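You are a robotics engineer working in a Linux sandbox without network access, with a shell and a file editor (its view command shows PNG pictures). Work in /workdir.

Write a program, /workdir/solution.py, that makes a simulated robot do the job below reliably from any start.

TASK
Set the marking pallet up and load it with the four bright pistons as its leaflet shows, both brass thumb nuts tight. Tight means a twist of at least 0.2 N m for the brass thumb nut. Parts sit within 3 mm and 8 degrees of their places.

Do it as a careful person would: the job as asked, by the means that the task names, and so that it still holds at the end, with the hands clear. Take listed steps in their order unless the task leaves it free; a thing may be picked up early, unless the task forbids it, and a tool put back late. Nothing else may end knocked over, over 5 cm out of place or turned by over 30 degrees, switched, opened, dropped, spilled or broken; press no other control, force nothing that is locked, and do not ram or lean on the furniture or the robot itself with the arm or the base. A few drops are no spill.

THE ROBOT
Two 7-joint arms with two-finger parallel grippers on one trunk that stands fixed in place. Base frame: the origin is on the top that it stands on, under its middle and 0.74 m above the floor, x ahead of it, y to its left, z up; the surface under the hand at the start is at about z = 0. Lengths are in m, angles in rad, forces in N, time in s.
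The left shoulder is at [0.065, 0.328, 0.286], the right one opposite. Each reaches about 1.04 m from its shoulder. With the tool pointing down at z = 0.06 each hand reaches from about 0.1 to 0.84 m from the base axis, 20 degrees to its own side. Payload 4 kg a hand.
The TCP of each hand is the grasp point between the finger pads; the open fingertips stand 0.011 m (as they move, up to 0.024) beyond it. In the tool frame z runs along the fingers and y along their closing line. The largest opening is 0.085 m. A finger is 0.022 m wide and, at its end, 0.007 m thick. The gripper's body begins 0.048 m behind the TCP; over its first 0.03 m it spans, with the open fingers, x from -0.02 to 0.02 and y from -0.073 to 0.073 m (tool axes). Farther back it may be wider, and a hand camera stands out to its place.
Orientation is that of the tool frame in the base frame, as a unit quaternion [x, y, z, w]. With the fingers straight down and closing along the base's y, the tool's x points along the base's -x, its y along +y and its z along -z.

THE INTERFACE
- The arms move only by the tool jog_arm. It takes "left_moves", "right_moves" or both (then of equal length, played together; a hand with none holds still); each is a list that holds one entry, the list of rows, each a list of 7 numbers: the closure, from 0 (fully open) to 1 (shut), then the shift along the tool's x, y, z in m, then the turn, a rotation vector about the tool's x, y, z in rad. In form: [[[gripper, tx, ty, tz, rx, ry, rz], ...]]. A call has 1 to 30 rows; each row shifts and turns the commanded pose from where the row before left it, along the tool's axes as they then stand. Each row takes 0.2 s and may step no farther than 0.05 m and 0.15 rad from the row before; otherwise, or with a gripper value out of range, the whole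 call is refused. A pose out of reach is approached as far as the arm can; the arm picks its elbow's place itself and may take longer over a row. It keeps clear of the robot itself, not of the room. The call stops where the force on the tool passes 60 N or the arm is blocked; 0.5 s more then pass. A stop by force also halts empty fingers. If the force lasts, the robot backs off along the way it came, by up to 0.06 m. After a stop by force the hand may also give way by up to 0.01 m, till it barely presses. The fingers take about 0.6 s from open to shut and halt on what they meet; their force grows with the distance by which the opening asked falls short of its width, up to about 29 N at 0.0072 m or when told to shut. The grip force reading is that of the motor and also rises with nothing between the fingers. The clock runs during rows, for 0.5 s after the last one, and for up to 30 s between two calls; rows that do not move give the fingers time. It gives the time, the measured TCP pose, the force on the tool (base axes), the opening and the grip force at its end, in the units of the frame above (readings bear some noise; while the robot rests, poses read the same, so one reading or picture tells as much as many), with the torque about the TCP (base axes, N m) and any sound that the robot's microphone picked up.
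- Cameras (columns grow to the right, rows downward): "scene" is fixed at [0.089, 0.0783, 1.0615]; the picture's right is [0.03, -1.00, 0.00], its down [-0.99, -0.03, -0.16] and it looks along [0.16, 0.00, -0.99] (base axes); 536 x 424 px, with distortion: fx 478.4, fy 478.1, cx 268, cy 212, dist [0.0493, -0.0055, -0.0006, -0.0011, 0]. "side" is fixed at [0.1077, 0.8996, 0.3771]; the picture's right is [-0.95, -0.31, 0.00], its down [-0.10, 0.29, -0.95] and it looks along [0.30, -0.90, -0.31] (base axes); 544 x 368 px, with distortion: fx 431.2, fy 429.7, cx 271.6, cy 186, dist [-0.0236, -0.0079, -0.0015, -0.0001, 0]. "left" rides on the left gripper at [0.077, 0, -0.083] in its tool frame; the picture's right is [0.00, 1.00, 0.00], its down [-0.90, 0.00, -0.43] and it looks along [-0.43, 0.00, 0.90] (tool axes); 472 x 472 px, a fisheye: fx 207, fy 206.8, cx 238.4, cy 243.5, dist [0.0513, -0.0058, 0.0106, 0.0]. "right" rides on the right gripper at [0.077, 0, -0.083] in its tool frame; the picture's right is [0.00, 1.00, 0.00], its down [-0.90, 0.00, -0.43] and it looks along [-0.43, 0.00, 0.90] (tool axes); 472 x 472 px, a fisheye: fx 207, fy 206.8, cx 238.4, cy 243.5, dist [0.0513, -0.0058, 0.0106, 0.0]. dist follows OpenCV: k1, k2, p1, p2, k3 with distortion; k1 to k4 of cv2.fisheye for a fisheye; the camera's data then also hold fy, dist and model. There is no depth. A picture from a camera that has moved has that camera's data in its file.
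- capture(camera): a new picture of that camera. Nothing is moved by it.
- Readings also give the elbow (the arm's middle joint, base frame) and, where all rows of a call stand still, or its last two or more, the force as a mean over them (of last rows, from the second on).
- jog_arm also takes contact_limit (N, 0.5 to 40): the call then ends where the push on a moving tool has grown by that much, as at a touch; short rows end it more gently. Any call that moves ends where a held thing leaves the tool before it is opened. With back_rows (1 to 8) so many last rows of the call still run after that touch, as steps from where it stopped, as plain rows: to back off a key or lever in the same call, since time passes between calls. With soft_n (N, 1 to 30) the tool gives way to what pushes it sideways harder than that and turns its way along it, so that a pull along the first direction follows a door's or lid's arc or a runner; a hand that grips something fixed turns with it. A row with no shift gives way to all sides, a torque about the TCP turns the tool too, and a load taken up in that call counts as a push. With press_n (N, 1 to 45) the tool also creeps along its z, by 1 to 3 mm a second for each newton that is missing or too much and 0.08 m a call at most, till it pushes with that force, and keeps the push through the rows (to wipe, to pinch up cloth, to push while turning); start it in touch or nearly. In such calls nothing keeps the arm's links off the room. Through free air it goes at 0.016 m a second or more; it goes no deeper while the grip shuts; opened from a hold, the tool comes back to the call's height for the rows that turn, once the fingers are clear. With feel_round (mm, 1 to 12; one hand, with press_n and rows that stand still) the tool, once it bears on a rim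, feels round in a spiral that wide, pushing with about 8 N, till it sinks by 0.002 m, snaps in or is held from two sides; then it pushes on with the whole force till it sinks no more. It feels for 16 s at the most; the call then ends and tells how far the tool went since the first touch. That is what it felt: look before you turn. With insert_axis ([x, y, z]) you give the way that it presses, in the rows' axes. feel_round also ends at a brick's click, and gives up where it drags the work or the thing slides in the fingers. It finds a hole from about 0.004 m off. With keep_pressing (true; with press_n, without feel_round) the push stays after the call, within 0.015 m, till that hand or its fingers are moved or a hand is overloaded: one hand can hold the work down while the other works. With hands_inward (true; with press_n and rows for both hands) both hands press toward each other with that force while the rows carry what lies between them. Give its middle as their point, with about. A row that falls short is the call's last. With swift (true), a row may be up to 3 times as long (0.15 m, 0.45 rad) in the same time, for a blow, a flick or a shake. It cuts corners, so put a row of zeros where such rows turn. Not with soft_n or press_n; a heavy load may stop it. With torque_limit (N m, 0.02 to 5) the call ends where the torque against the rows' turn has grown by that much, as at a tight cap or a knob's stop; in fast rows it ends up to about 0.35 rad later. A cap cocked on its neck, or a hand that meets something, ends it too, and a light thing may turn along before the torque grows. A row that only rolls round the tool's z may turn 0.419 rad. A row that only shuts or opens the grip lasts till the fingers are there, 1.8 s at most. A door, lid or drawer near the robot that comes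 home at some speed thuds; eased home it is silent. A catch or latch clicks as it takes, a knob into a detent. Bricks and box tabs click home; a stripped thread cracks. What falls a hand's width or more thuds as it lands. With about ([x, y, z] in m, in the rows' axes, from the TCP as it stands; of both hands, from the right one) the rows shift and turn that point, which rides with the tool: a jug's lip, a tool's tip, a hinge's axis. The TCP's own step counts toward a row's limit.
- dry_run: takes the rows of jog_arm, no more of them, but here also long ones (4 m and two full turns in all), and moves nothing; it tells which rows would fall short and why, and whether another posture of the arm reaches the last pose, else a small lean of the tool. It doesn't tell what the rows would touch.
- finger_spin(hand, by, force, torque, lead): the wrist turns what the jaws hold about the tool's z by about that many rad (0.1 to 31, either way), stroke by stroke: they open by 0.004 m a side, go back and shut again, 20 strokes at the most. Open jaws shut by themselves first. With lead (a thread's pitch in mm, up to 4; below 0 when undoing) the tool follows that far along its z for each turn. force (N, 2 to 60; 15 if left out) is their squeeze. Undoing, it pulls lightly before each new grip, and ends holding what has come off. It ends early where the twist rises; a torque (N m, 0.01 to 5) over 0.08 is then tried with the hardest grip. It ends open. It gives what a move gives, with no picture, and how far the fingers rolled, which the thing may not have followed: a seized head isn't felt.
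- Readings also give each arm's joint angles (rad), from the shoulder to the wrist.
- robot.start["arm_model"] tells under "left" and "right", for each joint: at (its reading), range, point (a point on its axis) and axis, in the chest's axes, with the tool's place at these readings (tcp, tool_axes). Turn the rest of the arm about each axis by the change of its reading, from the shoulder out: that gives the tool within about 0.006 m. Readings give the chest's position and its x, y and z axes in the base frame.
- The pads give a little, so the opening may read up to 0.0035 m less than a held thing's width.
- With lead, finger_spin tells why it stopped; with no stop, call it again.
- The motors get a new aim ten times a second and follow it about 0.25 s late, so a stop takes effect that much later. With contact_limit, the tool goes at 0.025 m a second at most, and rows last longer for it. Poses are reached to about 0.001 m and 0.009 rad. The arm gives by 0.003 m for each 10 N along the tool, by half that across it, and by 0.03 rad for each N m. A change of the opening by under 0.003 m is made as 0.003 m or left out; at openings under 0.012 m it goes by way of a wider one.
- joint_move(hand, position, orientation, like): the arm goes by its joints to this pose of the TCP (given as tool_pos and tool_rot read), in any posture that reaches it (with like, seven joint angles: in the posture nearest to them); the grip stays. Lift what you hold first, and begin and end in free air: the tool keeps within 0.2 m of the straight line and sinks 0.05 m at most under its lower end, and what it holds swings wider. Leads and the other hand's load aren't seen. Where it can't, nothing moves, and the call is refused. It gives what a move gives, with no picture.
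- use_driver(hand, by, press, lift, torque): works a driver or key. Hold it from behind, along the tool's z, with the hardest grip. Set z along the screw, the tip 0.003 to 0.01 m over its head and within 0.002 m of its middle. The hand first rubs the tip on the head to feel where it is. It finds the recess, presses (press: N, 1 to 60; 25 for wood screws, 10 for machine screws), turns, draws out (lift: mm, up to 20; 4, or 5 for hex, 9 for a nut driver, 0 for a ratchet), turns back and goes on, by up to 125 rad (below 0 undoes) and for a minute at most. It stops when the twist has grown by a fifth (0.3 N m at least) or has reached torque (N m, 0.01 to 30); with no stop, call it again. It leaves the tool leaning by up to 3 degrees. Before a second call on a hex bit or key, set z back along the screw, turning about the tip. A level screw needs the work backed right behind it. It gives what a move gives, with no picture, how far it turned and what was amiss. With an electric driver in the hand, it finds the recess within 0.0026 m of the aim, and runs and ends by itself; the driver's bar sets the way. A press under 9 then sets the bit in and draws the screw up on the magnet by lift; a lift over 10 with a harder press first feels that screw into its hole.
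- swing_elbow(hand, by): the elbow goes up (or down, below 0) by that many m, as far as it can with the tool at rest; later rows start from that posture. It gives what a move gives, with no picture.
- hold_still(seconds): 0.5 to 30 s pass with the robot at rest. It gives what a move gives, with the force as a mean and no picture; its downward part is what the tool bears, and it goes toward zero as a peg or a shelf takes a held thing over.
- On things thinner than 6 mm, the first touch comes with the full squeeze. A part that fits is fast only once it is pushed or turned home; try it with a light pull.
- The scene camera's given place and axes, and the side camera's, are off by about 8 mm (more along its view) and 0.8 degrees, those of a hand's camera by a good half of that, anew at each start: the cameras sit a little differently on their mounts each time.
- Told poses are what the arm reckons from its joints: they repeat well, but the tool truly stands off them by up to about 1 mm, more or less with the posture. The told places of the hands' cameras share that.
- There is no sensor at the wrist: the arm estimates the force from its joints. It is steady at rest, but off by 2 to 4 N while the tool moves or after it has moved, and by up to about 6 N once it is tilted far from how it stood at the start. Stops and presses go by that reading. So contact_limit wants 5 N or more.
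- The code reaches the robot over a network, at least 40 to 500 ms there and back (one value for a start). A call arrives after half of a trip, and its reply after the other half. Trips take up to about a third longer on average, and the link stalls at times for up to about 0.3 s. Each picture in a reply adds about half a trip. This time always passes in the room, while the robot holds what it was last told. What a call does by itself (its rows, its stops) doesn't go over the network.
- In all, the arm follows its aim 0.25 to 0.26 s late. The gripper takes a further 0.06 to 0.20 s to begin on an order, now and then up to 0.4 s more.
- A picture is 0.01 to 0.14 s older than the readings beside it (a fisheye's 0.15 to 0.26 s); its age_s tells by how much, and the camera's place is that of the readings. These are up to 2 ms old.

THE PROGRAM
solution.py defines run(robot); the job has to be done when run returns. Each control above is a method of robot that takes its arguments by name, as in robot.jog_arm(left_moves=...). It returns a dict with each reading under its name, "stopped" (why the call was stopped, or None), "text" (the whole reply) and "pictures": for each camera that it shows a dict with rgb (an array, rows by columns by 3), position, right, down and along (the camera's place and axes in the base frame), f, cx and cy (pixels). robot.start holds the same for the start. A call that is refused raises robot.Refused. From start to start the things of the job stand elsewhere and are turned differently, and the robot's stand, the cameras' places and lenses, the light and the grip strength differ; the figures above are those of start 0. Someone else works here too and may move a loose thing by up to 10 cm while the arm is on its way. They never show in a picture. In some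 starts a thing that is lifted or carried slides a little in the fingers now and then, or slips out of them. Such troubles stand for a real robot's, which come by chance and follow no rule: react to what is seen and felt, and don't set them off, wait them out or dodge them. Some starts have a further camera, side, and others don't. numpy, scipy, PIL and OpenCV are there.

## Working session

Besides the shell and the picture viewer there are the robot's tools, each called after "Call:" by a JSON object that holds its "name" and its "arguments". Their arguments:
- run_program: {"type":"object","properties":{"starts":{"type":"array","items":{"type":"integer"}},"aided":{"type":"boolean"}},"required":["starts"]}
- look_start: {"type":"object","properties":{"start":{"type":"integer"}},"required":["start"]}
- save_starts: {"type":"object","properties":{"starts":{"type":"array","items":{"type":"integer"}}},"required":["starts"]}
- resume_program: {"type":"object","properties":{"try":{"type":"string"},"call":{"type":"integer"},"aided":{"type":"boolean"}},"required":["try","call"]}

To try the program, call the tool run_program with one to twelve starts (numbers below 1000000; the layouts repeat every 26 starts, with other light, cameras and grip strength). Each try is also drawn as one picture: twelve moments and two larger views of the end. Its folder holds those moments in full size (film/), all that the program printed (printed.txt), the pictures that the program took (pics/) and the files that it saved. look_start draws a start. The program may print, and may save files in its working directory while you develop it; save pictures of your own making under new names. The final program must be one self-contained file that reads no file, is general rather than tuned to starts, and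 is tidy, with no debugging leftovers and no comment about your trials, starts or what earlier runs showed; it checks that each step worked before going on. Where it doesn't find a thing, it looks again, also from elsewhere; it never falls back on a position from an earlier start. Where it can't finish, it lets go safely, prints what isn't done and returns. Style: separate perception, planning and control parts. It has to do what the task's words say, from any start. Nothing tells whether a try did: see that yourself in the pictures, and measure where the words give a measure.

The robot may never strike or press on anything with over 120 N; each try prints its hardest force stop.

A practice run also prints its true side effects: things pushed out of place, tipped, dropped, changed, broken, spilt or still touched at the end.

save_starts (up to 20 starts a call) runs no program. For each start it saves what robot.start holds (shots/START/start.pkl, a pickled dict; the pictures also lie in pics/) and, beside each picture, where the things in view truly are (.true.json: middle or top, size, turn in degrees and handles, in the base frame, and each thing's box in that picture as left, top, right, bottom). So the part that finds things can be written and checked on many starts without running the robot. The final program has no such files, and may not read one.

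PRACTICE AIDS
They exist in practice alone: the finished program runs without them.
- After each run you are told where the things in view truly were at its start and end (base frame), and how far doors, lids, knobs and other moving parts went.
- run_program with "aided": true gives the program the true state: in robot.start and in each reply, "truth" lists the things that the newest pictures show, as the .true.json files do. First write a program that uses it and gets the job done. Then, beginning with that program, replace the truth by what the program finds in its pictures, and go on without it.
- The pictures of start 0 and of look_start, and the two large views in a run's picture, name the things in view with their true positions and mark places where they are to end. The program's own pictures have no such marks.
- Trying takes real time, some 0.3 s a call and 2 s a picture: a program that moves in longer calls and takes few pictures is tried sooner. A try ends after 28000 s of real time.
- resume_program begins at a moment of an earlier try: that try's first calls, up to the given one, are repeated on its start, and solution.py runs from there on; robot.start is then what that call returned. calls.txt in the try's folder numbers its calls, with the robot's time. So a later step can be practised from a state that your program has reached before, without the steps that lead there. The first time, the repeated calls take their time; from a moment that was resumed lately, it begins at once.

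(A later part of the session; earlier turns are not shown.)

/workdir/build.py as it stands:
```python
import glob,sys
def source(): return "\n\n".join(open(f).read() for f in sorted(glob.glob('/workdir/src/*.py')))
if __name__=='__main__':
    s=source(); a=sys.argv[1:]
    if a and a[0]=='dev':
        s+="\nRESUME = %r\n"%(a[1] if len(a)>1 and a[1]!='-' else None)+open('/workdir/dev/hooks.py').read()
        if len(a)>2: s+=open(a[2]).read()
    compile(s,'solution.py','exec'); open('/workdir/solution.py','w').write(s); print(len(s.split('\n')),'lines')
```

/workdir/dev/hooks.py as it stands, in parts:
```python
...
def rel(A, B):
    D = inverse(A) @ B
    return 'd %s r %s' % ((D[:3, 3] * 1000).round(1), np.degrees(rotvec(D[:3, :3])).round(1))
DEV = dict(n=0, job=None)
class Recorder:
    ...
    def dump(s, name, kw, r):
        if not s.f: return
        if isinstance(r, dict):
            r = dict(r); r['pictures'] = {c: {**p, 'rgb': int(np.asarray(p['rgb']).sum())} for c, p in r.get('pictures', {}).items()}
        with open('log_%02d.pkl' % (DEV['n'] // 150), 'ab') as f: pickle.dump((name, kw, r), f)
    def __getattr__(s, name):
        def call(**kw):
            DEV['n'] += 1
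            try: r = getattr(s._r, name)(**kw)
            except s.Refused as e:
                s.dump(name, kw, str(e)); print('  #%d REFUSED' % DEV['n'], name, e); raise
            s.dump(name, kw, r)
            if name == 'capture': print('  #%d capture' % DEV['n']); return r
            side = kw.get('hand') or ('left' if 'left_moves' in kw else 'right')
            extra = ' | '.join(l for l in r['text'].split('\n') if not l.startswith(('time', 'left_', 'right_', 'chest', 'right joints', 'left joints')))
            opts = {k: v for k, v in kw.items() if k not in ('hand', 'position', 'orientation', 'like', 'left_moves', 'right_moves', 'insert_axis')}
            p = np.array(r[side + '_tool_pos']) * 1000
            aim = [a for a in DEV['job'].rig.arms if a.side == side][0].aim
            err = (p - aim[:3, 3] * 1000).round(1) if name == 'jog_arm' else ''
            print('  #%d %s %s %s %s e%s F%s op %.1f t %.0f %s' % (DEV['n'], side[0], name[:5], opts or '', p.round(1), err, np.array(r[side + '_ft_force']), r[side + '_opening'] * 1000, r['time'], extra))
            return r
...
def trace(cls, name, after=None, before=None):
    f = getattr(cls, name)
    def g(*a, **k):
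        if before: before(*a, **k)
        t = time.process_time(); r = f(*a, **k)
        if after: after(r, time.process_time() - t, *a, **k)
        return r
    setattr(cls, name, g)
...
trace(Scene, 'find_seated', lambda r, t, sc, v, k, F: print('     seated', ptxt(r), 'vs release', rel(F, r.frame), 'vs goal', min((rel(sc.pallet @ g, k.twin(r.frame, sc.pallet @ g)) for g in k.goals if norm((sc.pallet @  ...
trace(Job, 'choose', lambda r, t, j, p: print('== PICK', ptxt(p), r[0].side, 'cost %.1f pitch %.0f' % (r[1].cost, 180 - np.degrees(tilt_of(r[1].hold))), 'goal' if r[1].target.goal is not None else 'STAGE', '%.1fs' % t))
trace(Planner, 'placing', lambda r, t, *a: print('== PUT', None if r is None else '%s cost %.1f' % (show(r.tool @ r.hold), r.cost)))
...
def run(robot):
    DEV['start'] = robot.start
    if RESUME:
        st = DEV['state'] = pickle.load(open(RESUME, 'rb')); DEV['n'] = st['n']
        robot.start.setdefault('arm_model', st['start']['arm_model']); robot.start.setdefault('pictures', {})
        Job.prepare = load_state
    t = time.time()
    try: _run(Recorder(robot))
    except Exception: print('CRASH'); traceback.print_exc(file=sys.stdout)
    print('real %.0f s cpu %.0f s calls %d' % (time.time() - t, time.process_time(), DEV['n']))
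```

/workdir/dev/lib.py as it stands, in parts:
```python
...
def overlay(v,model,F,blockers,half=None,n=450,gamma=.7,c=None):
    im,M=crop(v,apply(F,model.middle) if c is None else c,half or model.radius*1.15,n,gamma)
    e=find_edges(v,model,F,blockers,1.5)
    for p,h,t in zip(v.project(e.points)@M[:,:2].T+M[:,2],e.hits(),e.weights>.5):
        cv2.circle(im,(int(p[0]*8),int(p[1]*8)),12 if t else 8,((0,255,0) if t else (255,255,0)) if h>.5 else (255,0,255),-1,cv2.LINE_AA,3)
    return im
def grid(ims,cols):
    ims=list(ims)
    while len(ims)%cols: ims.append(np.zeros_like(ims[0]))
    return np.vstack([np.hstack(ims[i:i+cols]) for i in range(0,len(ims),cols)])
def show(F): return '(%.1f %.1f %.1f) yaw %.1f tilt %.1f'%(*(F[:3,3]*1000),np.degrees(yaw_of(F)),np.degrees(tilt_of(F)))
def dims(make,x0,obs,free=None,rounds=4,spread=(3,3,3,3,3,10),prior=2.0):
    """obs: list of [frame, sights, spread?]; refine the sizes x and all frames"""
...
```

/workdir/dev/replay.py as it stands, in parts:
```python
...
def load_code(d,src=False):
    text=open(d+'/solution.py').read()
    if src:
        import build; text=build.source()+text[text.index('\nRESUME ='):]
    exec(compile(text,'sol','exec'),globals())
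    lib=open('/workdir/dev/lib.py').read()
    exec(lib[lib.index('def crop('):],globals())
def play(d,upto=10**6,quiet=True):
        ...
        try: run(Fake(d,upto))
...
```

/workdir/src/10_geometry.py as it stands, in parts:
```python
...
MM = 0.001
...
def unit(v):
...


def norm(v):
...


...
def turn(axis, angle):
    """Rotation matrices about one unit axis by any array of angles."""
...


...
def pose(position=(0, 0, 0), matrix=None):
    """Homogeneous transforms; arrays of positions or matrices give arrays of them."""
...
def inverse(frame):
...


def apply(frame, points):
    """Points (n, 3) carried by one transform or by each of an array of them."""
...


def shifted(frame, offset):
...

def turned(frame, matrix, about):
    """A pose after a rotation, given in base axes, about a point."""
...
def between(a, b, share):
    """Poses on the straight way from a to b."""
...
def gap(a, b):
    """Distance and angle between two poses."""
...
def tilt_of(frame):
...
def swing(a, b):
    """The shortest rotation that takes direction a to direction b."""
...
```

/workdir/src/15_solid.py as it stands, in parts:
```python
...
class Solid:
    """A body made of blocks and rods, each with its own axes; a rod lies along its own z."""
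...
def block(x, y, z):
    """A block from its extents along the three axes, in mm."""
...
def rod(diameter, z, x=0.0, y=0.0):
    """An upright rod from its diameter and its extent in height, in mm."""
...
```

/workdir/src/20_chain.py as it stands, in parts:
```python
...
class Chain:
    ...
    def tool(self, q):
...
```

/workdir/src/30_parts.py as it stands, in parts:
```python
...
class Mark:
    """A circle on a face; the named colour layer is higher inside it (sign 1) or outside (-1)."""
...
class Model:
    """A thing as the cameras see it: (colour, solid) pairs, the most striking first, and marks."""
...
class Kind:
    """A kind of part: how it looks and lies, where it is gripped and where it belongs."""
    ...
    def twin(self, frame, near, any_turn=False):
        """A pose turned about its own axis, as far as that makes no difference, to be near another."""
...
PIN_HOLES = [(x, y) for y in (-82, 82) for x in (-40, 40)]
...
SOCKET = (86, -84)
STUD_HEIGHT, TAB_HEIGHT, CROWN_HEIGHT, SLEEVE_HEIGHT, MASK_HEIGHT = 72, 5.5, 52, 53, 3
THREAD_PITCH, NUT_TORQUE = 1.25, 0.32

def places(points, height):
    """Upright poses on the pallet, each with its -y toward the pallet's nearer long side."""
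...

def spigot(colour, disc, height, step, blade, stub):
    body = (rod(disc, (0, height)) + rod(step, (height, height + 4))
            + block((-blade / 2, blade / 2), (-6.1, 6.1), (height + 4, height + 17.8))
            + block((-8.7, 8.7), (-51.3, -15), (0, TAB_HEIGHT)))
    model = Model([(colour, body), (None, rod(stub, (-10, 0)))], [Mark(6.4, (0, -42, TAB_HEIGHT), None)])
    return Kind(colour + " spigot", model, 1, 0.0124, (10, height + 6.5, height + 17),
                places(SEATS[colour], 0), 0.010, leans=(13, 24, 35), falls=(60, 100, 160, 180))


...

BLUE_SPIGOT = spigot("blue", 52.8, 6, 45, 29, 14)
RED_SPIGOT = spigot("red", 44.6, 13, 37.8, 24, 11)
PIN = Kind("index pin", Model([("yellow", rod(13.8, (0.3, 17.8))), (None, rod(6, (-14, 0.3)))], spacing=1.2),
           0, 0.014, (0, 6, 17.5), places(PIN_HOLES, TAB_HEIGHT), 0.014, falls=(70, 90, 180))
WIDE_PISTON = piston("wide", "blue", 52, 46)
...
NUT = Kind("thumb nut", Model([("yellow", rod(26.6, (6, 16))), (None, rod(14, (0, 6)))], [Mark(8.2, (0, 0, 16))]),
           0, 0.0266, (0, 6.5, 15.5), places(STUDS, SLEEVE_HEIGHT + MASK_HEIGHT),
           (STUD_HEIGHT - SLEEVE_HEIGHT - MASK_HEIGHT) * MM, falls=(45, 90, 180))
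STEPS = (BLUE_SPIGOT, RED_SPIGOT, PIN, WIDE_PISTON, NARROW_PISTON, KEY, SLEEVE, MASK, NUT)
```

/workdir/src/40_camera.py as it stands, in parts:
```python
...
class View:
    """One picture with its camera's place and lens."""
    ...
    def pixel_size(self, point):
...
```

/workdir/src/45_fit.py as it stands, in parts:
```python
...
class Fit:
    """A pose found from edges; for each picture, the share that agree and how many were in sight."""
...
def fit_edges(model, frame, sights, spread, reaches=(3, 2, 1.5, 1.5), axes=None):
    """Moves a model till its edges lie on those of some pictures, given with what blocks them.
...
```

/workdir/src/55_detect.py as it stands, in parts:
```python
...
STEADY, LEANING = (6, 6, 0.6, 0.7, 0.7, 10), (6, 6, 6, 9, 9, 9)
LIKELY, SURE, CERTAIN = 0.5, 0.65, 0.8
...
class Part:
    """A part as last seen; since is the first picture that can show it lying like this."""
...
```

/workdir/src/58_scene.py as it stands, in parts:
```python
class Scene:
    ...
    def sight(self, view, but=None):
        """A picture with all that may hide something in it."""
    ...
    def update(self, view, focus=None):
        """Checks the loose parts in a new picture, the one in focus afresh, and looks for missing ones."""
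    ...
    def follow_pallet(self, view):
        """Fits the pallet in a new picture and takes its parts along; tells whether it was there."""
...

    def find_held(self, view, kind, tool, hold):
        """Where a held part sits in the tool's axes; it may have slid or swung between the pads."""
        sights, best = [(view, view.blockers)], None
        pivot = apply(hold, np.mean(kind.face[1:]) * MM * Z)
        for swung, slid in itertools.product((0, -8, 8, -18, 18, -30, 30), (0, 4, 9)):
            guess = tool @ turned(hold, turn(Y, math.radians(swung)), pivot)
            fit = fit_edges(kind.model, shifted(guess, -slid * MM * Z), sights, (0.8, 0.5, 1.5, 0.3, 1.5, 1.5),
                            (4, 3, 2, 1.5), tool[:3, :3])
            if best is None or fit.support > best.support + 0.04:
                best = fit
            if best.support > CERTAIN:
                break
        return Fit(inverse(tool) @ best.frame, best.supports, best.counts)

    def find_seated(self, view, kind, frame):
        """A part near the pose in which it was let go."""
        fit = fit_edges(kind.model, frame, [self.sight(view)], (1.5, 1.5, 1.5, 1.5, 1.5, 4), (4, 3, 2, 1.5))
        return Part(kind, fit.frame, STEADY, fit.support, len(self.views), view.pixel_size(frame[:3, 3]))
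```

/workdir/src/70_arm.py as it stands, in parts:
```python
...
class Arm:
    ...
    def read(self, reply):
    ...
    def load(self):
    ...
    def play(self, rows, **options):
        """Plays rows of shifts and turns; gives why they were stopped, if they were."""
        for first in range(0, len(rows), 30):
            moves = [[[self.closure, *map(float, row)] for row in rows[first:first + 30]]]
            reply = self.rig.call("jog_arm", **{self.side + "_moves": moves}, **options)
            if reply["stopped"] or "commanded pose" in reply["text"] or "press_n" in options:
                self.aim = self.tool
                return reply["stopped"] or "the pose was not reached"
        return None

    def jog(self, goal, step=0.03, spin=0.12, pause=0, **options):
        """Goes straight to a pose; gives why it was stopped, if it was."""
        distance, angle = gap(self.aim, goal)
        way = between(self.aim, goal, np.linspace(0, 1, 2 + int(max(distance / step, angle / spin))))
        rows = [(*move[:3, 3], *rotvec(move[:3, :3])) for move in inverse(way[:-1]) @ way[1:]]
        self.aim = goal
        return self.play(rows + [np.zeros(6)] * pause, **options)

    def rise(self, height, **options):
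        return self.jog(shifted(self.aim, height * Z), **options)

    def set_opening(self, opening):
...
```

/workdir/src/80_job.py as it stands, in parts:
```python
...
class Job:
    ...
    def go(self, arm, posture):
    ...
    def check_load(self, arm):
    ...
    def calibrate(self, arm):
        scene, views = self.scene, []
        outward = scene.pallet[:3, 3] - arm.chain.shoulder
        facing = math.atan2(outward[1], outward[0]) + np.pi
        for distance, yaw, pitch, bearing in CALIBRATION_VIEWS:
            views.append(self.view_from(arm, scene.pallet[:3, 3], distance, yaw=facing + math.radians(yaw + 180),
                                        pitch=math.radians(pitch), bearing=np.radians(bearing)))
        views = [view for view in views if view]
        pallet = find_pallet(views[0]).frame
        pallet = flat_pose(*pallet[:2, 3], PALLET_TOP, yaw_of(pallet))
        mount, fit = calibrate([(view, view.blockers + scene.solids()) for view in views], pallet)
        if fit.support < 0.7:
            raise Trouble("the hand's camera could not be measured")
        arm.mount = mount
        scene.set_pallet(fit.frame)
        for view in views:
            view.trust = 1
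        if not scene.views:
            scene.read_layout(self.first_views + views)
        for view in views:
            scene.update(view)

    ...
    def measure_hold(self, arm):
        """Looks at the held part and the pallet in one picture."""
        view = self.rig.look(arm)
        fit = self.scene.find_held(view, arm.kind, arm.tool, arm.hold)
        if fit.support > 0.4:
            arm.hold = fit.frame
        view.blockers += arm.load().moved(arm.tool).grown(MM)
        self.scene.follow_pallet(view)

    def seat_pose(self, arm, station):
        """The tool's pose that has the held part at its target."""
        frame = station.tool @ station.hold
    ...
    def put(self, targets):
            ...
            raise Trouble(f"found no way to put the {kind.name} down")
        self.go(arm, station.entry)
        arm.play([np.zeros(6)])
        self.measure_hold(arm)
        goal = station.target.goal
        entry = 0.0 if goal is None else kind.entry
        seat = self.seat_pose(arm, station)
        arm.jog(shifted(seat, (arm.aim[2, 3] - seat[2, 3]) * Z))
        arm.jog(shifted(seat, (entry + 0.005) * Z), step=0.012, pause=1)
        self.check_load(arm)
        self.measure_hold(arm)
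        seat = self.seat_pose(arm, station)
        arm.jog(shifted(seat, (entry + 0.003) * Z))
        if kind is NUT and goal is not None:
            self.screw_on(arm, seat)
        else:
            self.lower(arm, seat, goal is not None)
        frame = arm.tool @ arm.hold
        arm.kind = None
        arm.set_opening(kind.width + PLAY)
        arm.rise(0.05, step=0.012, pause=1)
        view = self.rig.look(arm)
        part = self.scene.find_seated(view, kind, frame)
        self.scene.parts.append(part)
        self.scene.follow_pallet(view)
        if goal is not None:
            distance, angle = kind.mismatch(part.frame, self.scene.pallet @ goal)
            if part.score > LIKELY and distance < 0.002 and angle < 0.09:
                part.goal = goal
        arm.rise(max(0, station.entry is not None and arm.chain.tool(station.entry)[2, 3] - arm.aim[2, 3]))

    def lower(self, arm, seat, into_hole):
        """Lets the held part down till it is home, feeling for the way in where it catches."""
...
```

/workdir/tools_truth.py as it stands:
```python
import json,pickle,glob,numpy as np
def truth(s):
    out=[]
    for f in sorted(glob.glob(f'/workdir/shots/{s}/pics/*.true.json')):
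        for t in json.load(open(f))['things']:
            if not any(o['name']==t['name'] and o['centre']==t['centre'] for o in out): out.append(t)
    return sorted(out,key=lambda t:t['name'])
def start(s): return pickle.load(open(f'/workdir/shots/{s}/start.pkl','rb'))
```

View /workdir/tmp/a.png

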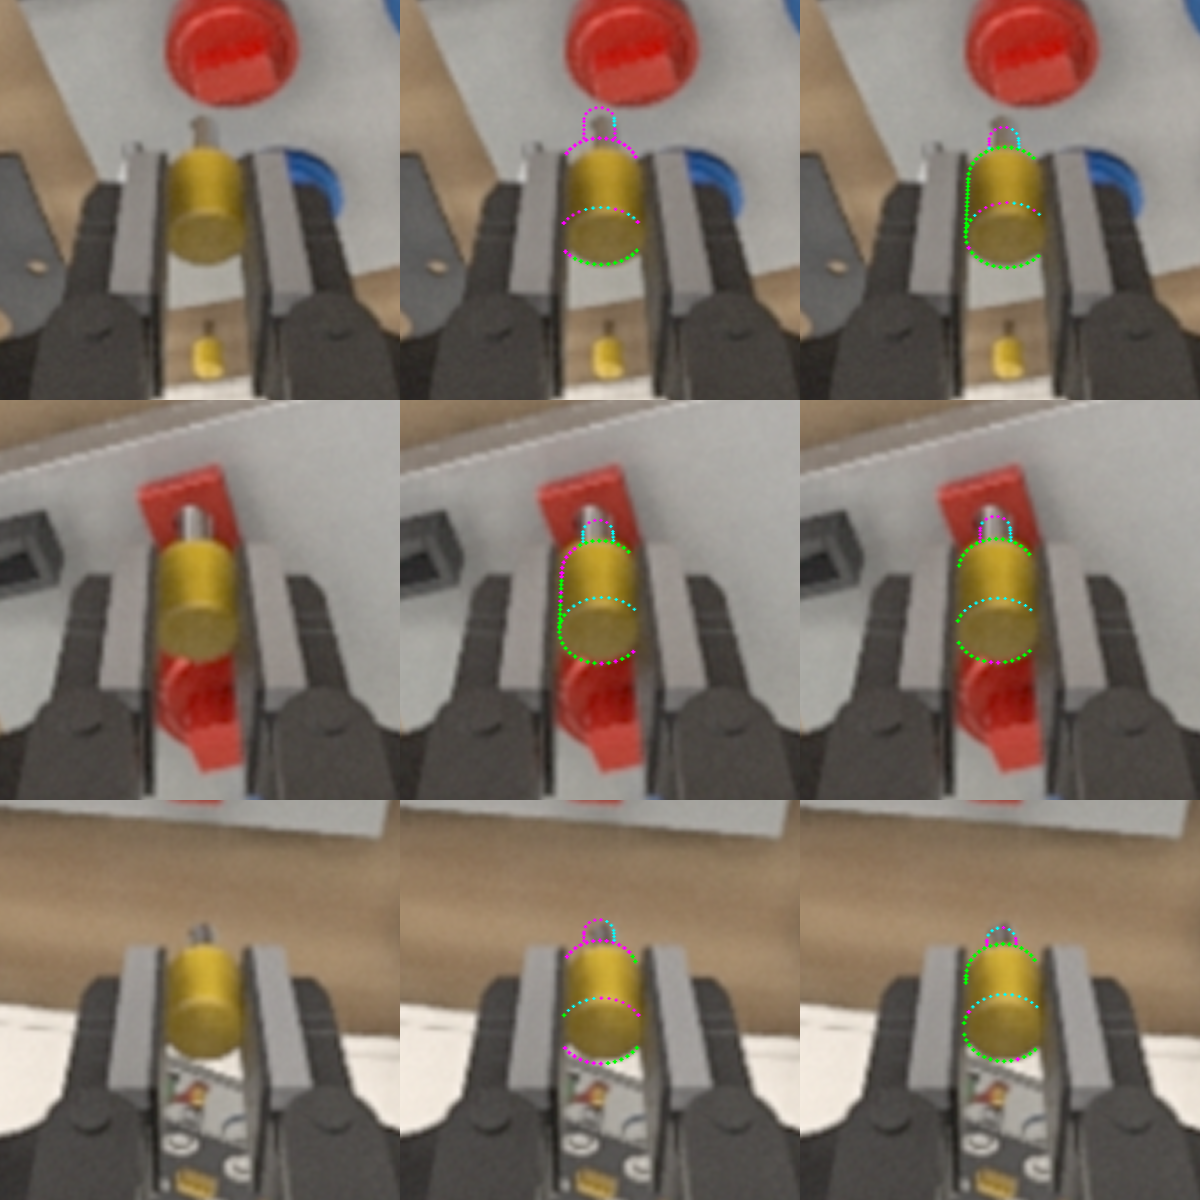

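```bash
cd /workdir && python3 - <<'EOF'
from tools_truth import truth
seen={}
for s in range(26):
    for t in truth(s):
        if t['name'] not in seen and t.get('tilt',0)<1: seen[t['name']]=t
for k,t in seen.items(): print({a:b for a,b in t.items() if a not in('box',)})
EOF
cat > tmp/r.py <<'EOF'
exec(open('dev/replay.py').read())
d='runs/012_start17'; load_code(d)
REC=[];SEAT=[];FOC=[]
def aft(r,t,sc,v,k,tool,hold): REC.append((DEV['n'],v,v.blockers,STEPS.index(k),tool.copy(),hold.copy(),r.frame,sc.pallet))
trace(Scene,'find_held',aft)
trace(Scene,'find_seated',lambda r,t,sc,v,k,F: SEAT.append((DEV['n'],v,sc.sight(v)[1],STEPS.index(k),r.frame,sc.pallet)))
trace(Scene,'update',lambda r,t,sc,v,focus=None: focus and FOC.append((DEV['n'],v,sc.sight(v,focus)[1],STEPS.index(focus.kind),focus.frame)))
j=play(d,upto=300)
def pk(x):
    if isinstance(x,View): return ('V',{k:(v.astype(np.uint8) if k=='rgb' else v) for k,v in vars(x).items() if k not in('layers','open','blockers')})
    if isinstance(x,Solid): return ('S',vars(x))
    return ('X',x)
pickle.dump([[[pk(x) for x in r] for r in L] for L in (REC,SEAT,FOC)],open('tmp/obs12.pkl','wb'))
EOF
time python3 tmp/r.py; ls -la tmp/obs12.pkl
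```

```text
{'name': 'blue spigot', 'centre': [0.179, 0.37, 0.017], 'size': [0.053, 0.078, 0.034], 'yaw': 161.0, 'tilt': 0, 'foot_top_z': [0.0, 0.034]}
{'name': 'index pin', 'centre': [0.147, 0.205, 0.016], 'size': [0.014, 0.014, 0.032], 'yaw': 2.0, 'tilt': 0, 'foot_top_z': [0.0, 0.032]}
{'name': 'marking pallet', 'centre': [0.34, 0.066, 0.045], 'size': [0.212, 0.2, 0.09], 'yaw': -91.0, 'tilt': 0, 'foot_top_z': [0.0, 0.09]}
{'name': 'mask plate', 'centre': [0.493, -0.264, 0.013], 'size': [0.204, 0.144, 0.025], 'yaw': -175.0, 'tilt': 0, 'foot_top_z': [0.0, 0.025]}
{'name': 'narrow bright piston', 'centre': [0.166, -0.241, 0.02], 'size': [0.044, 0.044, 0.039], 'yaw': 120.0, 'tilt': 0, 'foot_top_z': [0.0, 0.039]}
{'name': 'red spigot', 'centre': [0.31, 0.351, 0.031], 'size': [0.045, 0.074, 0.041], 'yaw': -1.0, 'tilt': 0, 'foot_top_z': [0.01, 0.051]}
{'name': 'spacer sleeve', 'centre': [0.423, 0.373, 0.046], 'size': [0.018, 0.017, 0.053], 'yaw': -91.0, 'tilt': 0, 'foot_top_z': [0.02, 0.073]}
{'name': 'wide bright piston', 'centre': [0.149, -0.011, 0.023], 'size': [0.052, 0.052, 0.046], 'yaw': 172.0, 'tilt': 0, 'foot_top_z': [0.0, 0.046]}
-rw-r--r-- 1 agent agent 94226267 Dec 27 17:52 tmp/obs12.pkl
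real	0m29.370s
user	0m32.406s
sys	0m2.004s
```

```bash
cd /workdir && cat >> dev/lib.py <<'EOF'
def unpk(x):
    t,d=x
    if t=='V':
        v=View.__new__(View); vars(v).update(d); v.rgb=v.rgb.astype(np.float32); v.layers={}; v.open=None; v.blockers=Solid(); return v
    return Solid(**d) if t=='S' else d
def load_obs(f): return [[[unpk(x) for x in r] for r in L] for L in pickle.load(open(f,'rb'))]
EOF
cat > tmp/d.py <<'EOF'
exec(open('dev/lib.py').read())
REC,SEAT,FOC=load_obs('tmp/obs12.pkl')
def mk(x):
    d,h,ds,l=x
    return Model([("yellow", rod(d, (0,h))), (None, rod(ds, (-l, 0)))], spacing=1.0)
obs=[]
for n,v,b,k,F in FOC:
    if STEPS[k] is PIN and tilt_of(F)<.01 and F[2,3]<.016:
        print(n,show(F)); obs.append([shifted(F,.002*Z),[(v,b)],(3,3,0.05,0.1,0.1,0.1)])
x=dims(mk,[13.8,16,6,16],obs)
m=mk(x)
cv2.imwrite('tmp/a.png',grid([overlay(o[1][0][0],m,o[0],o[1][0][1],.028,400) for o in obs][:9],3))
EOF
time python3 tmp/d.py
```

```text
109 (178.9 118.9 14.0) yaw 1.8 tilt 0.0
112 (178.9 119.0 14.0) yaw 1.0 tilt 0.0
133 (493.1 -30.6 14.0) yaw -2.2 tilt 0.0
136 (493.1 -30.6 14.0) yaw -4.9 tilt 0.0
159 (162.1 198.6 14.0) yaw 1.5 tilt 0.0
162 (160.0 201.8 14.0) yaw 1.5 tilt 0.0
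279 (423.6 428.9 14.0) yaw -0.5 tilt 0.0
282 (423.5 428.8 14.0) yaw -1.1 tilt 0.0
dims [13.65 15.59  5.55 14.84] 
  sd [0.03 0.07 0.08 0.16] res 0.176
real	0m1.145s
user	0m1.399s
sys	0m0.262s
```

View /workdir/tmp/a.png

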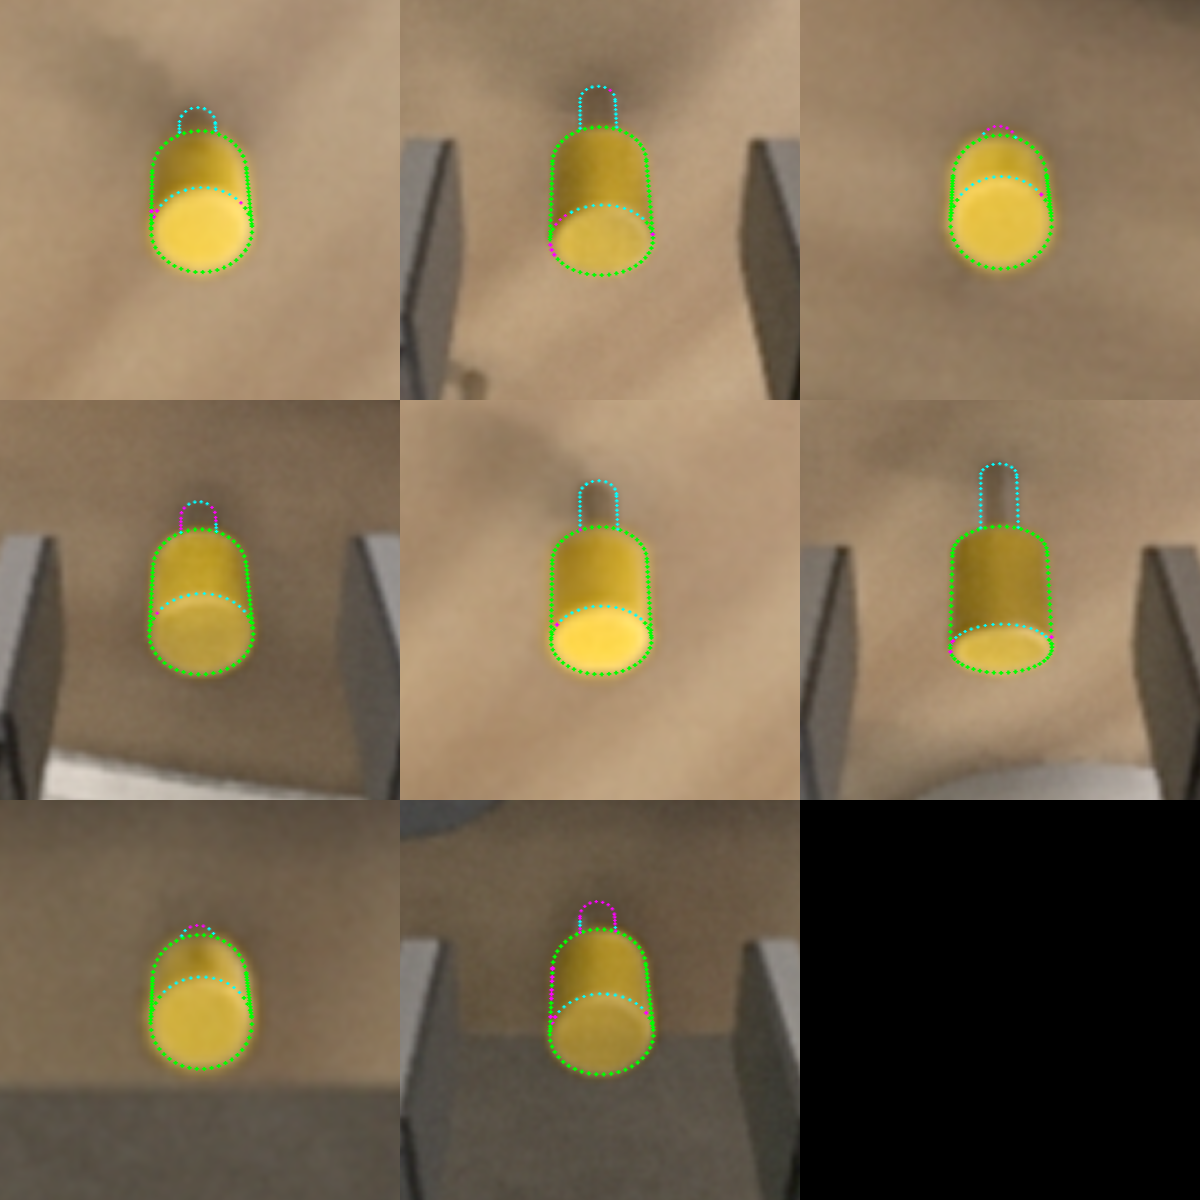

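```bash
cd /workdir && cat > tmp/d.py <<'EOF'
exec(open('dev/lib.py').read())
REC,SEAT,FOC=load_obs('tmp/obs12.pkl')
ims=[]
for K,col,x0 in ((BLUE_SPIGOT,'blue',[52.8,6,45,10,29,14.6,23.8,17.4,51.3,5.8,6.4,42]),(RED_SPIGOT,'red',[44.6,13,37.8,17,24,12.4,30.8,17.4,51.3,5.8,6.4,42])):
    def mk(x):
        disc,h,step,h2,blade,w,h3,tw,tl,th,hd,hy=x
        body = (rod(disc, (0, h)) + rod(step, (h, h2)) + block((-blade / 2, blade / 2), (-w/2, w/2), (h2, h3)) + block((-tw/2, tw/2), (-tl, -15), (0, th)))
        return Model([(col, body), (None, rod(12, (-10, 0)))], [Mark(hd, (0, -hy, th), None)])
    obs=[]
    for n,v,b,k,F in FOC:
        if STEPS[k] is K and tilt_of(F)<.01: obs.append([F,[(v,b)],(2,2,0.1,0.1,0.1,2)])
    for n,v,b,k,F,P in SEAT:
        if STEPS[k] is K:
            g=min((P@g for g in K.goals),key=lambda g:norm((g-F)[:3,3])); obs.append([g,[(v,b)],(.5,.5,0.1,0.1,0.1,2)])
    G=[o[0] for o in obs]
    x=dims(mk,x0,obs); m=mk(x)
    for g,o in zip(G,obs): print(show(g),show(o[0]))
    ims+=[overlay(o[1][0][0],m,o[0],o[1][0][1],.05,400) for o in obs]
cv2.imwrite('tmp/a.png',grid(ims,4))
EOF
time python3 tmp/d.py
```

```text
dims [52.92  5.68 44.31 11.15 29.98 14.55 24.1  17.44 50.76  5.82  6.51 42.16] 
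  sd [0.07 0.14 0.06 0.13 0.09 0.06 0.14 0.08 0.08 0.14 0.13 0.11] res 0.186
(325.1 262.9 20.0) yaw -0.2 tilt 0.0 (325.0 263.1 20.1) yaw -0.1 tilt 0.2
(325.1 262.9 20.0) yaw -0.2 tilt 0.0 (325.1 263.1 20.2) yaw 0.1 tilt 0.3
(310.5 96.3 18.0) yaw -87.8 tilt 0.0 (310.7 96.8 17.7) yaw -87.6 tilt 0.2
(394.0 19.2 18.0) yaw 92.2 tilt 0.0 (394.5 19.5 17.8) yaw 92.7 tilt 0.1
dims [44.7  12.8  37.37 17.47 24.69 12.   30.65 17.6  50.72  5.7   6.34 42.2 ] 
  sd [0.07 0.1  0.06 0.1  0.12 0.06 0.11 0.09 0.08 0.12 0.14 0.11] res 0.202
(255.2 263.1 20.0) yaw -0.3 tilt 0.0 (254.8 263.0 19.9) yaw 0.3 tilt 0.2
(255.1 263.1 20.0) yaw -0.1 tilt 0.0 (255.1 263.0 20.2) yaw -0.2 tilt 0.5
(390.8 99.3 18.0) yaw 92.3 tilt 0.0 (391.4 99.3 17.9) yaw 92.2 tilt 0.4
(313.8 16.4 18.0) yaw -87.7 tilt 0.0 (314.1 16.7 17.7) yaw -86.2 tilt 0.3
real	0m2.422s
user	0m3.082s
sys	0m0.265s
```

View /workdir/tmp/a.png

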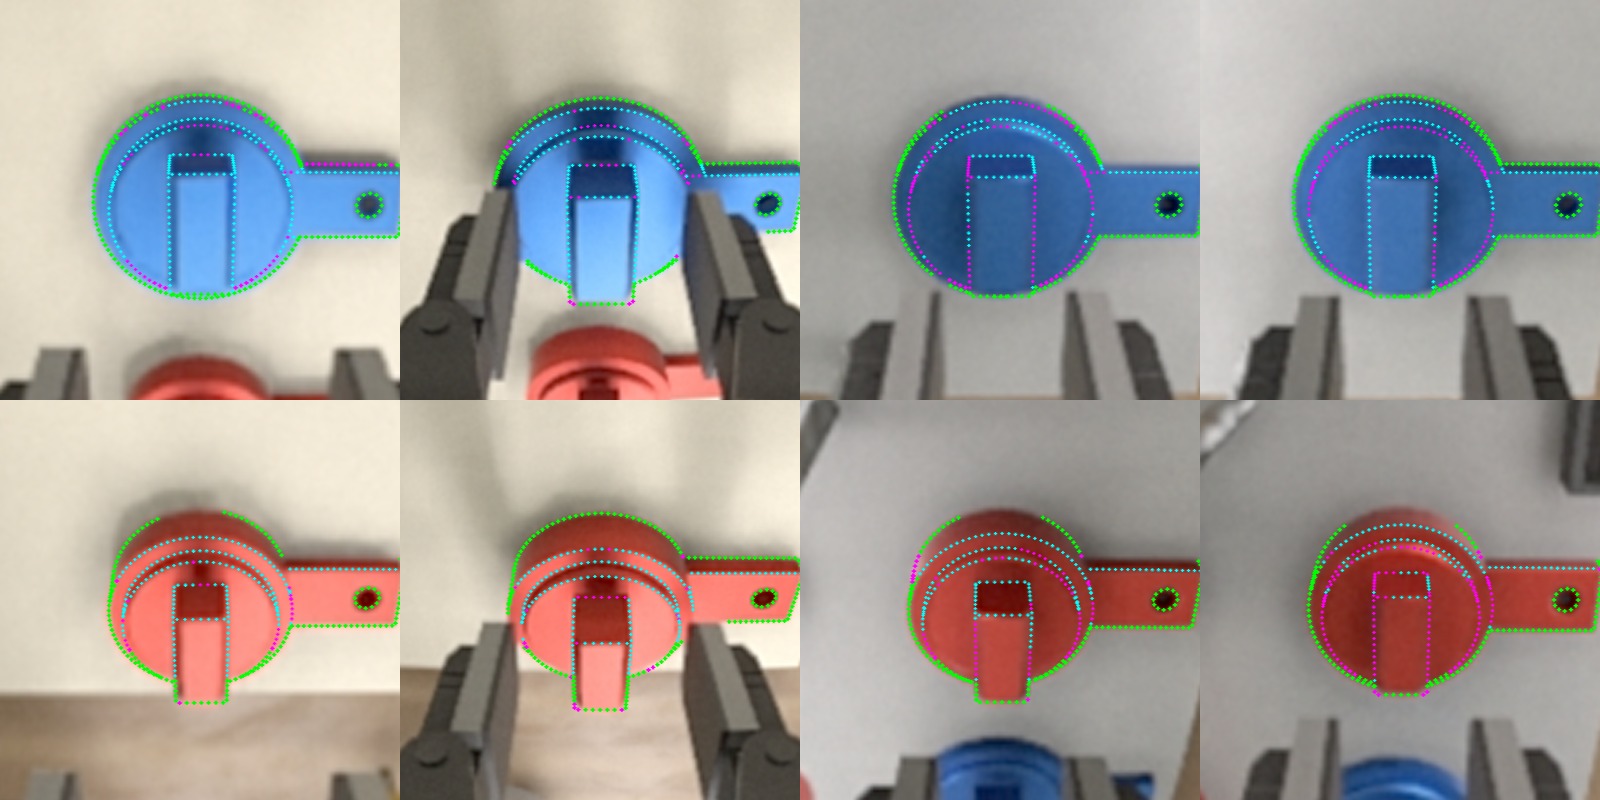

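```bash
cd /workdir && python3 - <<'EOF'
import re
def sub(f,a,b):
    s=open(f).read(); assert s.count(a)==1,(f,a,s.count(a)); open(f,'w').write(s.replace(a,b))
f='src/30_parts.py'
sub(f,'72, 5.5, 52, 53, 3','72, 6, 52, 53, 3')
sub(f,'''def spigot(colour, disc, height, step, blade, stub):
    body = (rod(disc, (0, height)) + rod(step, (height, height + 4))
            + block((-blade / 2, blade / 2), (-6.1, 6.1), (height + 4, height + 17.8))
            + block((-8.7, 8.7), (-51.3, -15), (0, TAB_HEIGHT)))
    model = Model([(colour, body), (None, rod(stub, (-10, 0)))], [Mark(6.4, (0, -42, TAB_HEIGHT), None)])
    return Kind(colour + " spigot", model, 1, 0.0124, (10, height + 6.5, height + 17),
''','''def spigot(colour, disc, height, step, blade, width, stub):
    body = (rod(disc, (0, height - 0.2)) + rod(step, (height - 0.2, height + 4.8))
            + block((-blade / 2, blade / 2), (-width / 2, width / 2), (height + 4.8, height + 17.9))
            + block((-8.75, 8.75), (-50.8, -15), (0, TAB_HEIGHT - 0.2)))
    model = Model([(colour, body), (None, rod(stub, (-10, 0)))], [Mark(6.4, TAB_HOLE, None)])
    return Kind(colour + " spigot", model, 1, (width + 0.3) * MM, (10, height + 6.8, height + 17),
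''')
sub(f,'THREAD_PITCH, NUT','TAB_HOLE = (0, -42, TAB_HEIGHT - 0.2)\nTHREAD_PITCH, NUT')
sub(f,'spigot("blue", 52.8, 6, 45, 29, 14)','spigot("blue", 52.9, 6, 44.3, 30, 14.5, 14)')
sub(f,'spigot("red", 44.6, 13, 37.8, 24, 11)','spigot("red", 44.7, 13, 37.4, 24.7, 12.1, 11)')
sub(f,'''Model([("yellow", rod(13.8, (0.3, 17.8))), (None, rod(6, (-14, 0.3)))], spacing=1.2),
           0, 0.014, (0, 6, 17.5), places(PIN_HOLES, TAB_HEIGHT), 0.014,''','''Model([("yellow", rod(13.7, (0.2, 15.8))),
                               (None, rod(5.6, (-15, 0.2)) + rod(3, (-16, -15)))], spacing=1.0),
           0, 0.014, (0, 4, 15.5), places(PIN_HOLES, TAB_HEIGHT), 0.016,''')

f='src/58_scene.py'
s=open(f).read()
i=s.index('    def find_held'); 
s=s[:i]+'''    def find_held(self, view, kind, tool, hold):
        """Where a held part sits in the tool's axes; it may have slid down or swung between the pads."""
        sights, best = [(view, view.blockers)], None
        pivot = apply(hold, np.mean(kind.face[1:]) * MM * Z)
        axes = swing(tool[:3, 2], -Z) @ tool[:3, :3]
        for swung, slid in itertools.product((0, -7, 7, -16, 16, -28, 28), (0, 4, 9)):
            guess = tool @ turned(hold, turn(Y, math.radians(swung)), pivot)
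            spread = (0.35, 0.5, 1.5, 0.3, 3 if swung else 0.7, 1.5)
            fit = fit_edges(kind.model, shifted(guess, -slid * MM * Z), sights, spread, (4, 3, 2, 1.5), axes)
            if best is None or fit.support > best.support + (0.08 if swung else 0.03):
                best = fit
            if best.support > CERTAIN:
                break
        return Fit(inverse(tool) @ best.frame, best.supports, best.counts)

    def find_seated(self, view, kind, frame):
        """A part near the pose in which it was let go."""
        fit = fit_edges(kind.model, frame, [self.sight(view)], (1.5, 1.5, 1.5, 1.5, 1.5, 4), (4, 3, 2, 1.5))
        return Part(kind, fit.frame, STEADY, fit.support, len(self.views), view.pixel_size(frame[:3, 3]))

    def tab_hole(self, view, point):
        """Where the hole in the tab of the seated spigot next to a point now is."""
        spigots = [p for p in self.parts if p.kind in (BLUE_SPIGOT, RED_SPIGOT) and p.goal is not None]
        part = min(spigots, key=lambda p: norm(p.middle - point))
        seat = self.pallet @ part.goal
        seat = part.kind.twin(seat, part.frame, True)
        fit = fit_edges(part.kind.model, seat, [self.sight(view, part)], (0.3, 0.3, 0.2, 0.1, 0.1, 4), (4, 3, 2, 1.5))
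        if fit.support > LIKELY:
            part.frame = fit.frame
        return apply(part.frame, np.array(TAB_HOLE) * MM)
'''
open(f,'w').write(s)

f='src/70_arm.py'
sub(f,'''            if reply["stopped"] or "commanded pose" in reply["text"] or "press_n" in options:
                self.aim = self.tool
                return reply["stopped"] or "the pose was not reached"
        return None
''','''            if reply["stopped"] or "commanded pose" in reply["text"] or "press_n" in options:
                on_line = "row's line" in reply["text"]
                way = unit(self.aim[:3, 3] - self.tool[:3, 3])
                self.aim = self.tool
                return reply["stopped"] or "the pose was not reached"
        return None
''')
sub(f,'''                on_line = "row's line" in reply["text"]
                way = unit(self.aim[:3, 3] - self.tool[:3, 3])
''','')
sub(f,'''        self.aim = goal
        return self.play(rows + [np.zeros(6)] * pause, **options)

    def rise(self, height, **options):
        return self.jog(shifted(self.aim, height * Z), **options)
''','''        start, self.aim = self.aim, goal
        stopped = self.play(rows + [np.zeros(6)] * pause, **options)
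        if stopped and "row's line" in stopped and distance > MM:
            self.aim = between(start, goal, (self.tool - start)[:3, 3] @ (goal - start)[:3, 3] / distance ** 2)
        return stopped

    def rise(self, height, **options):
        stopped = self.jog(shifted(self.aim, height * Z), **options)
        if height > 0.02 and gap(self.aim, self.tool)[0] > 1.4 * MM:
            self.aim = self.tool
        return stopped

    def glide(self, goal, steps=4, **options):
        """Comes down to a pose in short steps; each makes up for what the joints' friction kept back."""
        for left in range(steps - 1, -1, -1):
            above = (self.tool[2, 3] - goal[2, 3]) * left / (left + 1)
            stopped = self.jog(shifted(goal, above * Z) @ inverse(self.tool) @ self.aim, step=0.004, **options)
            if stopped:
                return stopped
        return None
''')

f='src/80_job.py'
sub(f,'''        self.scene.follow_pallet(view)

    def seat_pose''','''        self.scene.follow_pallet(view)
        return view

    def seat_pose''')
sub(f,'''        arm.jog(shifted(seat, (entry + 0.005) * Z), step=0.012, pause=1)
        self.check_load(arm)
        self.measure_hold(arm)
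        seat = self.seat_pose(arm, station)
        arm.jog(shifted(seat, (entry + 0.003) * Z))
''','''        arm.jog(shifted(seat, (entry + 0.007) * Z), step=0.012, pause=1)
        self.check_load(arm)
        view = self.measure_hold(arm)
        seat = mouth = self.seat_pose(arm, station)
        if kind is PIN and goal is not None:
            point = apply(self.scene.pallet, goal[:3, 3])
            mouth = shifted(seat, (self.scene.tab_hole(view, point) - point) * [1, 1, 0])
        arm.glide(shifted(mouth, (entry + 0.001) * Z))
        if mouth is not seat:
            self.lower(arm, shifted(mouth, (entry - 0.0025) * Z), True)
            arm.jog(shifted(arm.aim, (seat - mouth)[:3, 3]))
''')
f='dev/hooks.py'
sub(f,"trace(Job, 'choose'","trace(Scene, 'tab_hole', lambda r, t, sc, v, p: print('     tab hole off by', ((r - p) * 1000).round(1)))\ntrace(Arm, 'glide', lambda r, t, a, g, *x, **k: print('     glide miss', rel(pose(g[:3, 3]), pose(a.tool[:3, 3], a.tool[:3, :3] @ g[:3, :3].T))))\ntrace(Job, 'choose'")
sub(f,"extra = ' | '.join(l for","extra = ' | '.join(l.replace('the force on the tool changed by as much as was asked; the commanded pose now lies on the row\\'s line, as far along as the tool got', 'TOUCH').replace(' (left hand)', '').replace('the left tool went since the first touch', 'went') for")
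sub(f,"        robot.start.setdefault('arm_model'","        for i, p in enumerate(st['parts']):\n            if STEPS[p[0]] is PIN and abs(p[1][2, 3] - .014) < 2e-4: p[1][2, 3] = .016\n        robot.start.setdefault('arm_model'")
EOF
grep -n "TOUCH\|row's line" runs/012_start17/printed.txt | head -1; grep -n "went since" runs/012_start17/printed.txt | head -3
python3 build.py dev /workdir/runs/012_start17/state_106.pkl; sed -n 100,110p runs/012_start17/calls.txt | cut -c1-200
```

```text
87:  #40 l jog_a {'contact_limit': 8.0} [310.9  94.9  63.8] e[ 0.3 -0.6 11.3] F[-0.7  0.4  2.8] op 14.8 t 103 stopped in row 5 (left hand): the force on the tool changed by as much as was asked; the commanded pose now lies on the row's line, as far along as the tool got
88:  #41 l jog_a {'press_n': 10, 'feel_round': 3.0} [310.4  96.1  53.6] e[ -0.5   1.2 -10.2] F[-0.6  0.9  2.2] op 14.8 t 108 the left tool went since the first touch: [-0.0006, 0.0013, -0.0101] | stopped in row 2 (left hand): it sank and bears again, or is held from two sides; the commanded pose is now the measured one
214:  #123 l jog_a {'press_n': 10, 'feel_round': 3.0} [271.9  11.4  61.8] e[ 0.  -3.2 -6.2] F[-0.4  1.   1.6] op 14.1 t 246 the left tool went since the first touch: [-0.0002, -0.0028, -0.006] | stopped in row 2 (left hand): it sank and bears again, or is held from two sides; the commanded pose is now the measured one
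216:  #125 l jog_a {'press_n': 10, 'feel_round': 3.0} [270.1  15.3  51.1] e[ -1.7   3.9 -10.7] F[-0.3 -1.1  3.2] op 14.1 t 255 the left tool went since the first touch: [-0.0018, 0.004, -0.0106] | stopped in row 2 (left hand): it sank and bears again, or is held from two sides; the commanded pose is now the measured one
2249 lines
100 205.0 s capture
101 206.2 s jog_arm
102 208.7 s jog_arm
103 209.7 s jog_arm
104 211.5 s jog_arm
105 211.6 s capture
106 212.9 s jog_arm
107 215.9 s joint_move
108 216.9 s jog_arm
109 216.9 s capture
110 218.1 s jog_arm
```

Call:
{"name": "resume_program", "arguments": {"try": "012_start17", "call": 106}}

```text
start 17: the program ran to its end; ended at 424 s after 150 calls; force stops 0; side effects: none; picture: runs/013_start17/film.png
truly, at the start (base frame, m): marking pallet middle [0.352, 0.058, 0.045], turned -88.0 degrees; blue spigot middle [0.256, 0.426, 0.016], turned 111.0 degrees; index pin middle [0.179, 0.119, 0.016], turned 155.0 degrees; wide bright piston middle [0.292, -0.191, 0.023], turned -122.0 degrees; red spigot middle [0.255, 0.249, 0.031], turned 0.0 degrees; index pin middle [0.424, 0.428, 0.016], turned -127.0 degrees; narrow bright piston middle [0.168, -0.009, 0.02], turned -28.0 degrees; red spigot middle [0.113, 0.117, 0.018], turned -16.0 degrees; index pin middle [0.162, 0.198, 0.016], turned 119.0 degrees; narrow bright piston middle [0.191, -0.27, 0.02], turned -58.0 degrees; blue spigot middle [0.325, 0.251, 0.027], turned 0.0 degrees; index pin middle [0.493, -0.031, 0.016], turned 171.0 degrees; wide bright piston middle [0.071, -0.099, 0.023], turned 90.0 degrees; spacer sleeve middle [0.438, 0.37, 0.046], turned -90.0 degrees; spacer sleeve middle [0.438, 0.322, 0.046], turned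 -90.0 degrees; mask plate middle [0.426, -0.19, 0.013], turned -93.0 degrees
truly, at the end (base frame, m): marking pallet middle [0.352, 0.058, 0.045], turned -88.0 degrees; blue spigot middle [0.298, 0.095, 0.025], turned -87.0 degrees; index pin middle [0.272, 0.015, 0.024], turned 51.0 degrees; wide bright piston middle [0.292, -0.191, 0.023], turned -122.0 degrees; red spigot middle [0.405, 0.1, 0.029], turned 92.0 degrees; index pin middle [0.436, 0.021, 0.024], turned 145.0 degrees; narrow bright piston middle [0.168, -0.009, 0.02], turned -28.0 degrees; red spigot middle [0.3, 0.016, 0.029], turned -88.0 degrees; index pin middle [0.271, 0.089, 0.031], turned 95.0 degrees; narrow bright piston middle [0.191, -0.27, 0.02], turned -58.0 degrees; blue spigot middle [0.406, 0.02, 0.025], turned 93.0 degrees; index pin middle [0.433, 0.101, 0.024], turned -172.0 degrees; wide bright piston middle [0.071, -0.099, 0.023], turned 90.0 degrees; spacer sleeve middle [0.438, 0.37, 0.046], turned -90.0 degrees; spacer sleeve middle [0.438, 0.322, 0.046], turned -90.0 degrees; mask plate middle [0.426, -0.19, 0.013], turned -93.0 degrees
7.4 -0.2 11.3] r [ 1.4 -1.8 72.6]
== STATE 236 index pin
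== PICK index pin (273.9 91.0 34.0) yaw -0.3 tilt 0.0 sc 0.72 gr 0.88 S left cost 0.4 pitch 0 goal 0.1s
  #237 l joint  [274.1  91.4 132.6] e F[0.6 1.6 0.3] op 39.6 t 391 
  #238 l jog_a  [274.1  91.5 132.4] e[0.2 0.5 0.2] F[0.6 1.6 0.3] op 39.6 t 392 
  #239 capture
     focus index pin (273.4 90.6 34.0) yaw -0.3 tilt 0.0 sc 0.81 gr 0.91 S d [-0.5 -0.5  0. ] r [-0.  -0.  -0.1]
  #240 l jog_a  [273.2  91.2 132.4] e[-0.2  0.6  0.2] F[0.8 1.2 1.1] op 39.6 t 394 
  #241 l jog_a {'contact_limit': 9} [273.5  90.5  61.6] e[ 0.1 -0.1 -0.6] F[0.8 1.1 1.4] op 39.6 t 397 
  #242 capture
     focus index pin (270.8 90.1 34.0) yaw -0.1 tilt 0.0 sc 0.62 gr 0.60 S d [-2.6 -0.6  0. ] r [0.  0.  0.3]
  #243 l jog_a  [270.6  89.8  61.7] e[-0.2 -0.3 -0.5] F[ 1.9  1.3 -0.5] op 39.6 t 399 
  #244 l jog_a  [270.7  89.8  61.9] e[-0.1 -0.3 -0.3] F[ 2.   1.2 -0.1] op 0.0 t 400 
  #245 l jog_a  [270.7  89.8  61.8] e[-0.1 -0.3 -0.4] F[ 2.   1.3 -0.5] op 22.9 t 401 
  #246 l jog_a  [273.7  90.9 132.5] e[0.3 0.3 0.3] F[ 0.   1.  -0.4] op 22.9 t 402 
== STATE 246 index pin
== PICK index pin (270.8 90.1 34.0) yaw -0.1 tilt 0.0 sc 0.62 gr 0.60 S left cost 0.5 pitch 0 goal 0.2s
  #247 l joint  [270.6  89.9 132.5] e F[-1.1 -0.1  0. ] op 22.9 t 405 
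  #248 l jog_a  [270.6  89.9 132.5] e[-0.2 -0.2  0.3] F[-1.1  0.   0.1] op 40.0 t 406 
  #249 capture
     focus index pin (274.6 87.6 34.0) yaw 1.2 tilt 0.0 sc 0.68 gr 0.91 S d [ 3.8 -2.5  0. ] r [ 0.  -0.   1.2]
  #250 l jog_a  [274.5  88.  132.3] e[-0.1  0.4  0.1] F[-1.8  0.3  1. ] op 40.0 t 408 
  #251 l jog_a {'contact_limit': 9} [274.4  87.5  61.8] e[-0.2 -0.1 -0.4] F[ 0.1 -0.2  1.4] op 40.0 t 412 
  #252 capture
     focus index pin (284.7 91.6 16.0) yaw 0.0 tilt 0.0 sc 0.56 gr 0.72 S d [ 10.2   3.8 -18. ] r [-0.   0.  -1.2]
  #253 l jog_a  [274.7  88.2 132. ] e[ 0.1  0.6 -0.2] F[-0.5  0.3 -0.9] op 40.0 t 414 
== STATE 253 index pin
== PICK index pin (284.7 91.6 16.0) yaw 0.0 tilt 0.0 sc 0.56 gr 0.72 S left cost 3.2 pitch 0 goal 0.8s
  #254 l joint  [278.1  89.6 120.5] e F[-0.3  0.8  0.3] op 40.0 t 423 
  #255 l jog_a  [278.1  89.6 120.4] e[ 0.2 -0.1  0.2] F[-0.2  0.8  0.4] op 40.0 t 424 
  #256 capture
     focus index pin (268.4 88.2 26.2) yaw 93.7 tilt 92.2 sc 0.73 gr 0.93 L d [-16.3  -3.3  10.2] r [69.4 73.4 70.9]
== STATE 256 index pin
found no way to grip the index pin
== STATE 256 index pin
found no way to grip the index pin
not done: index pin
real 154 s cpu 28 s calls 256
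```

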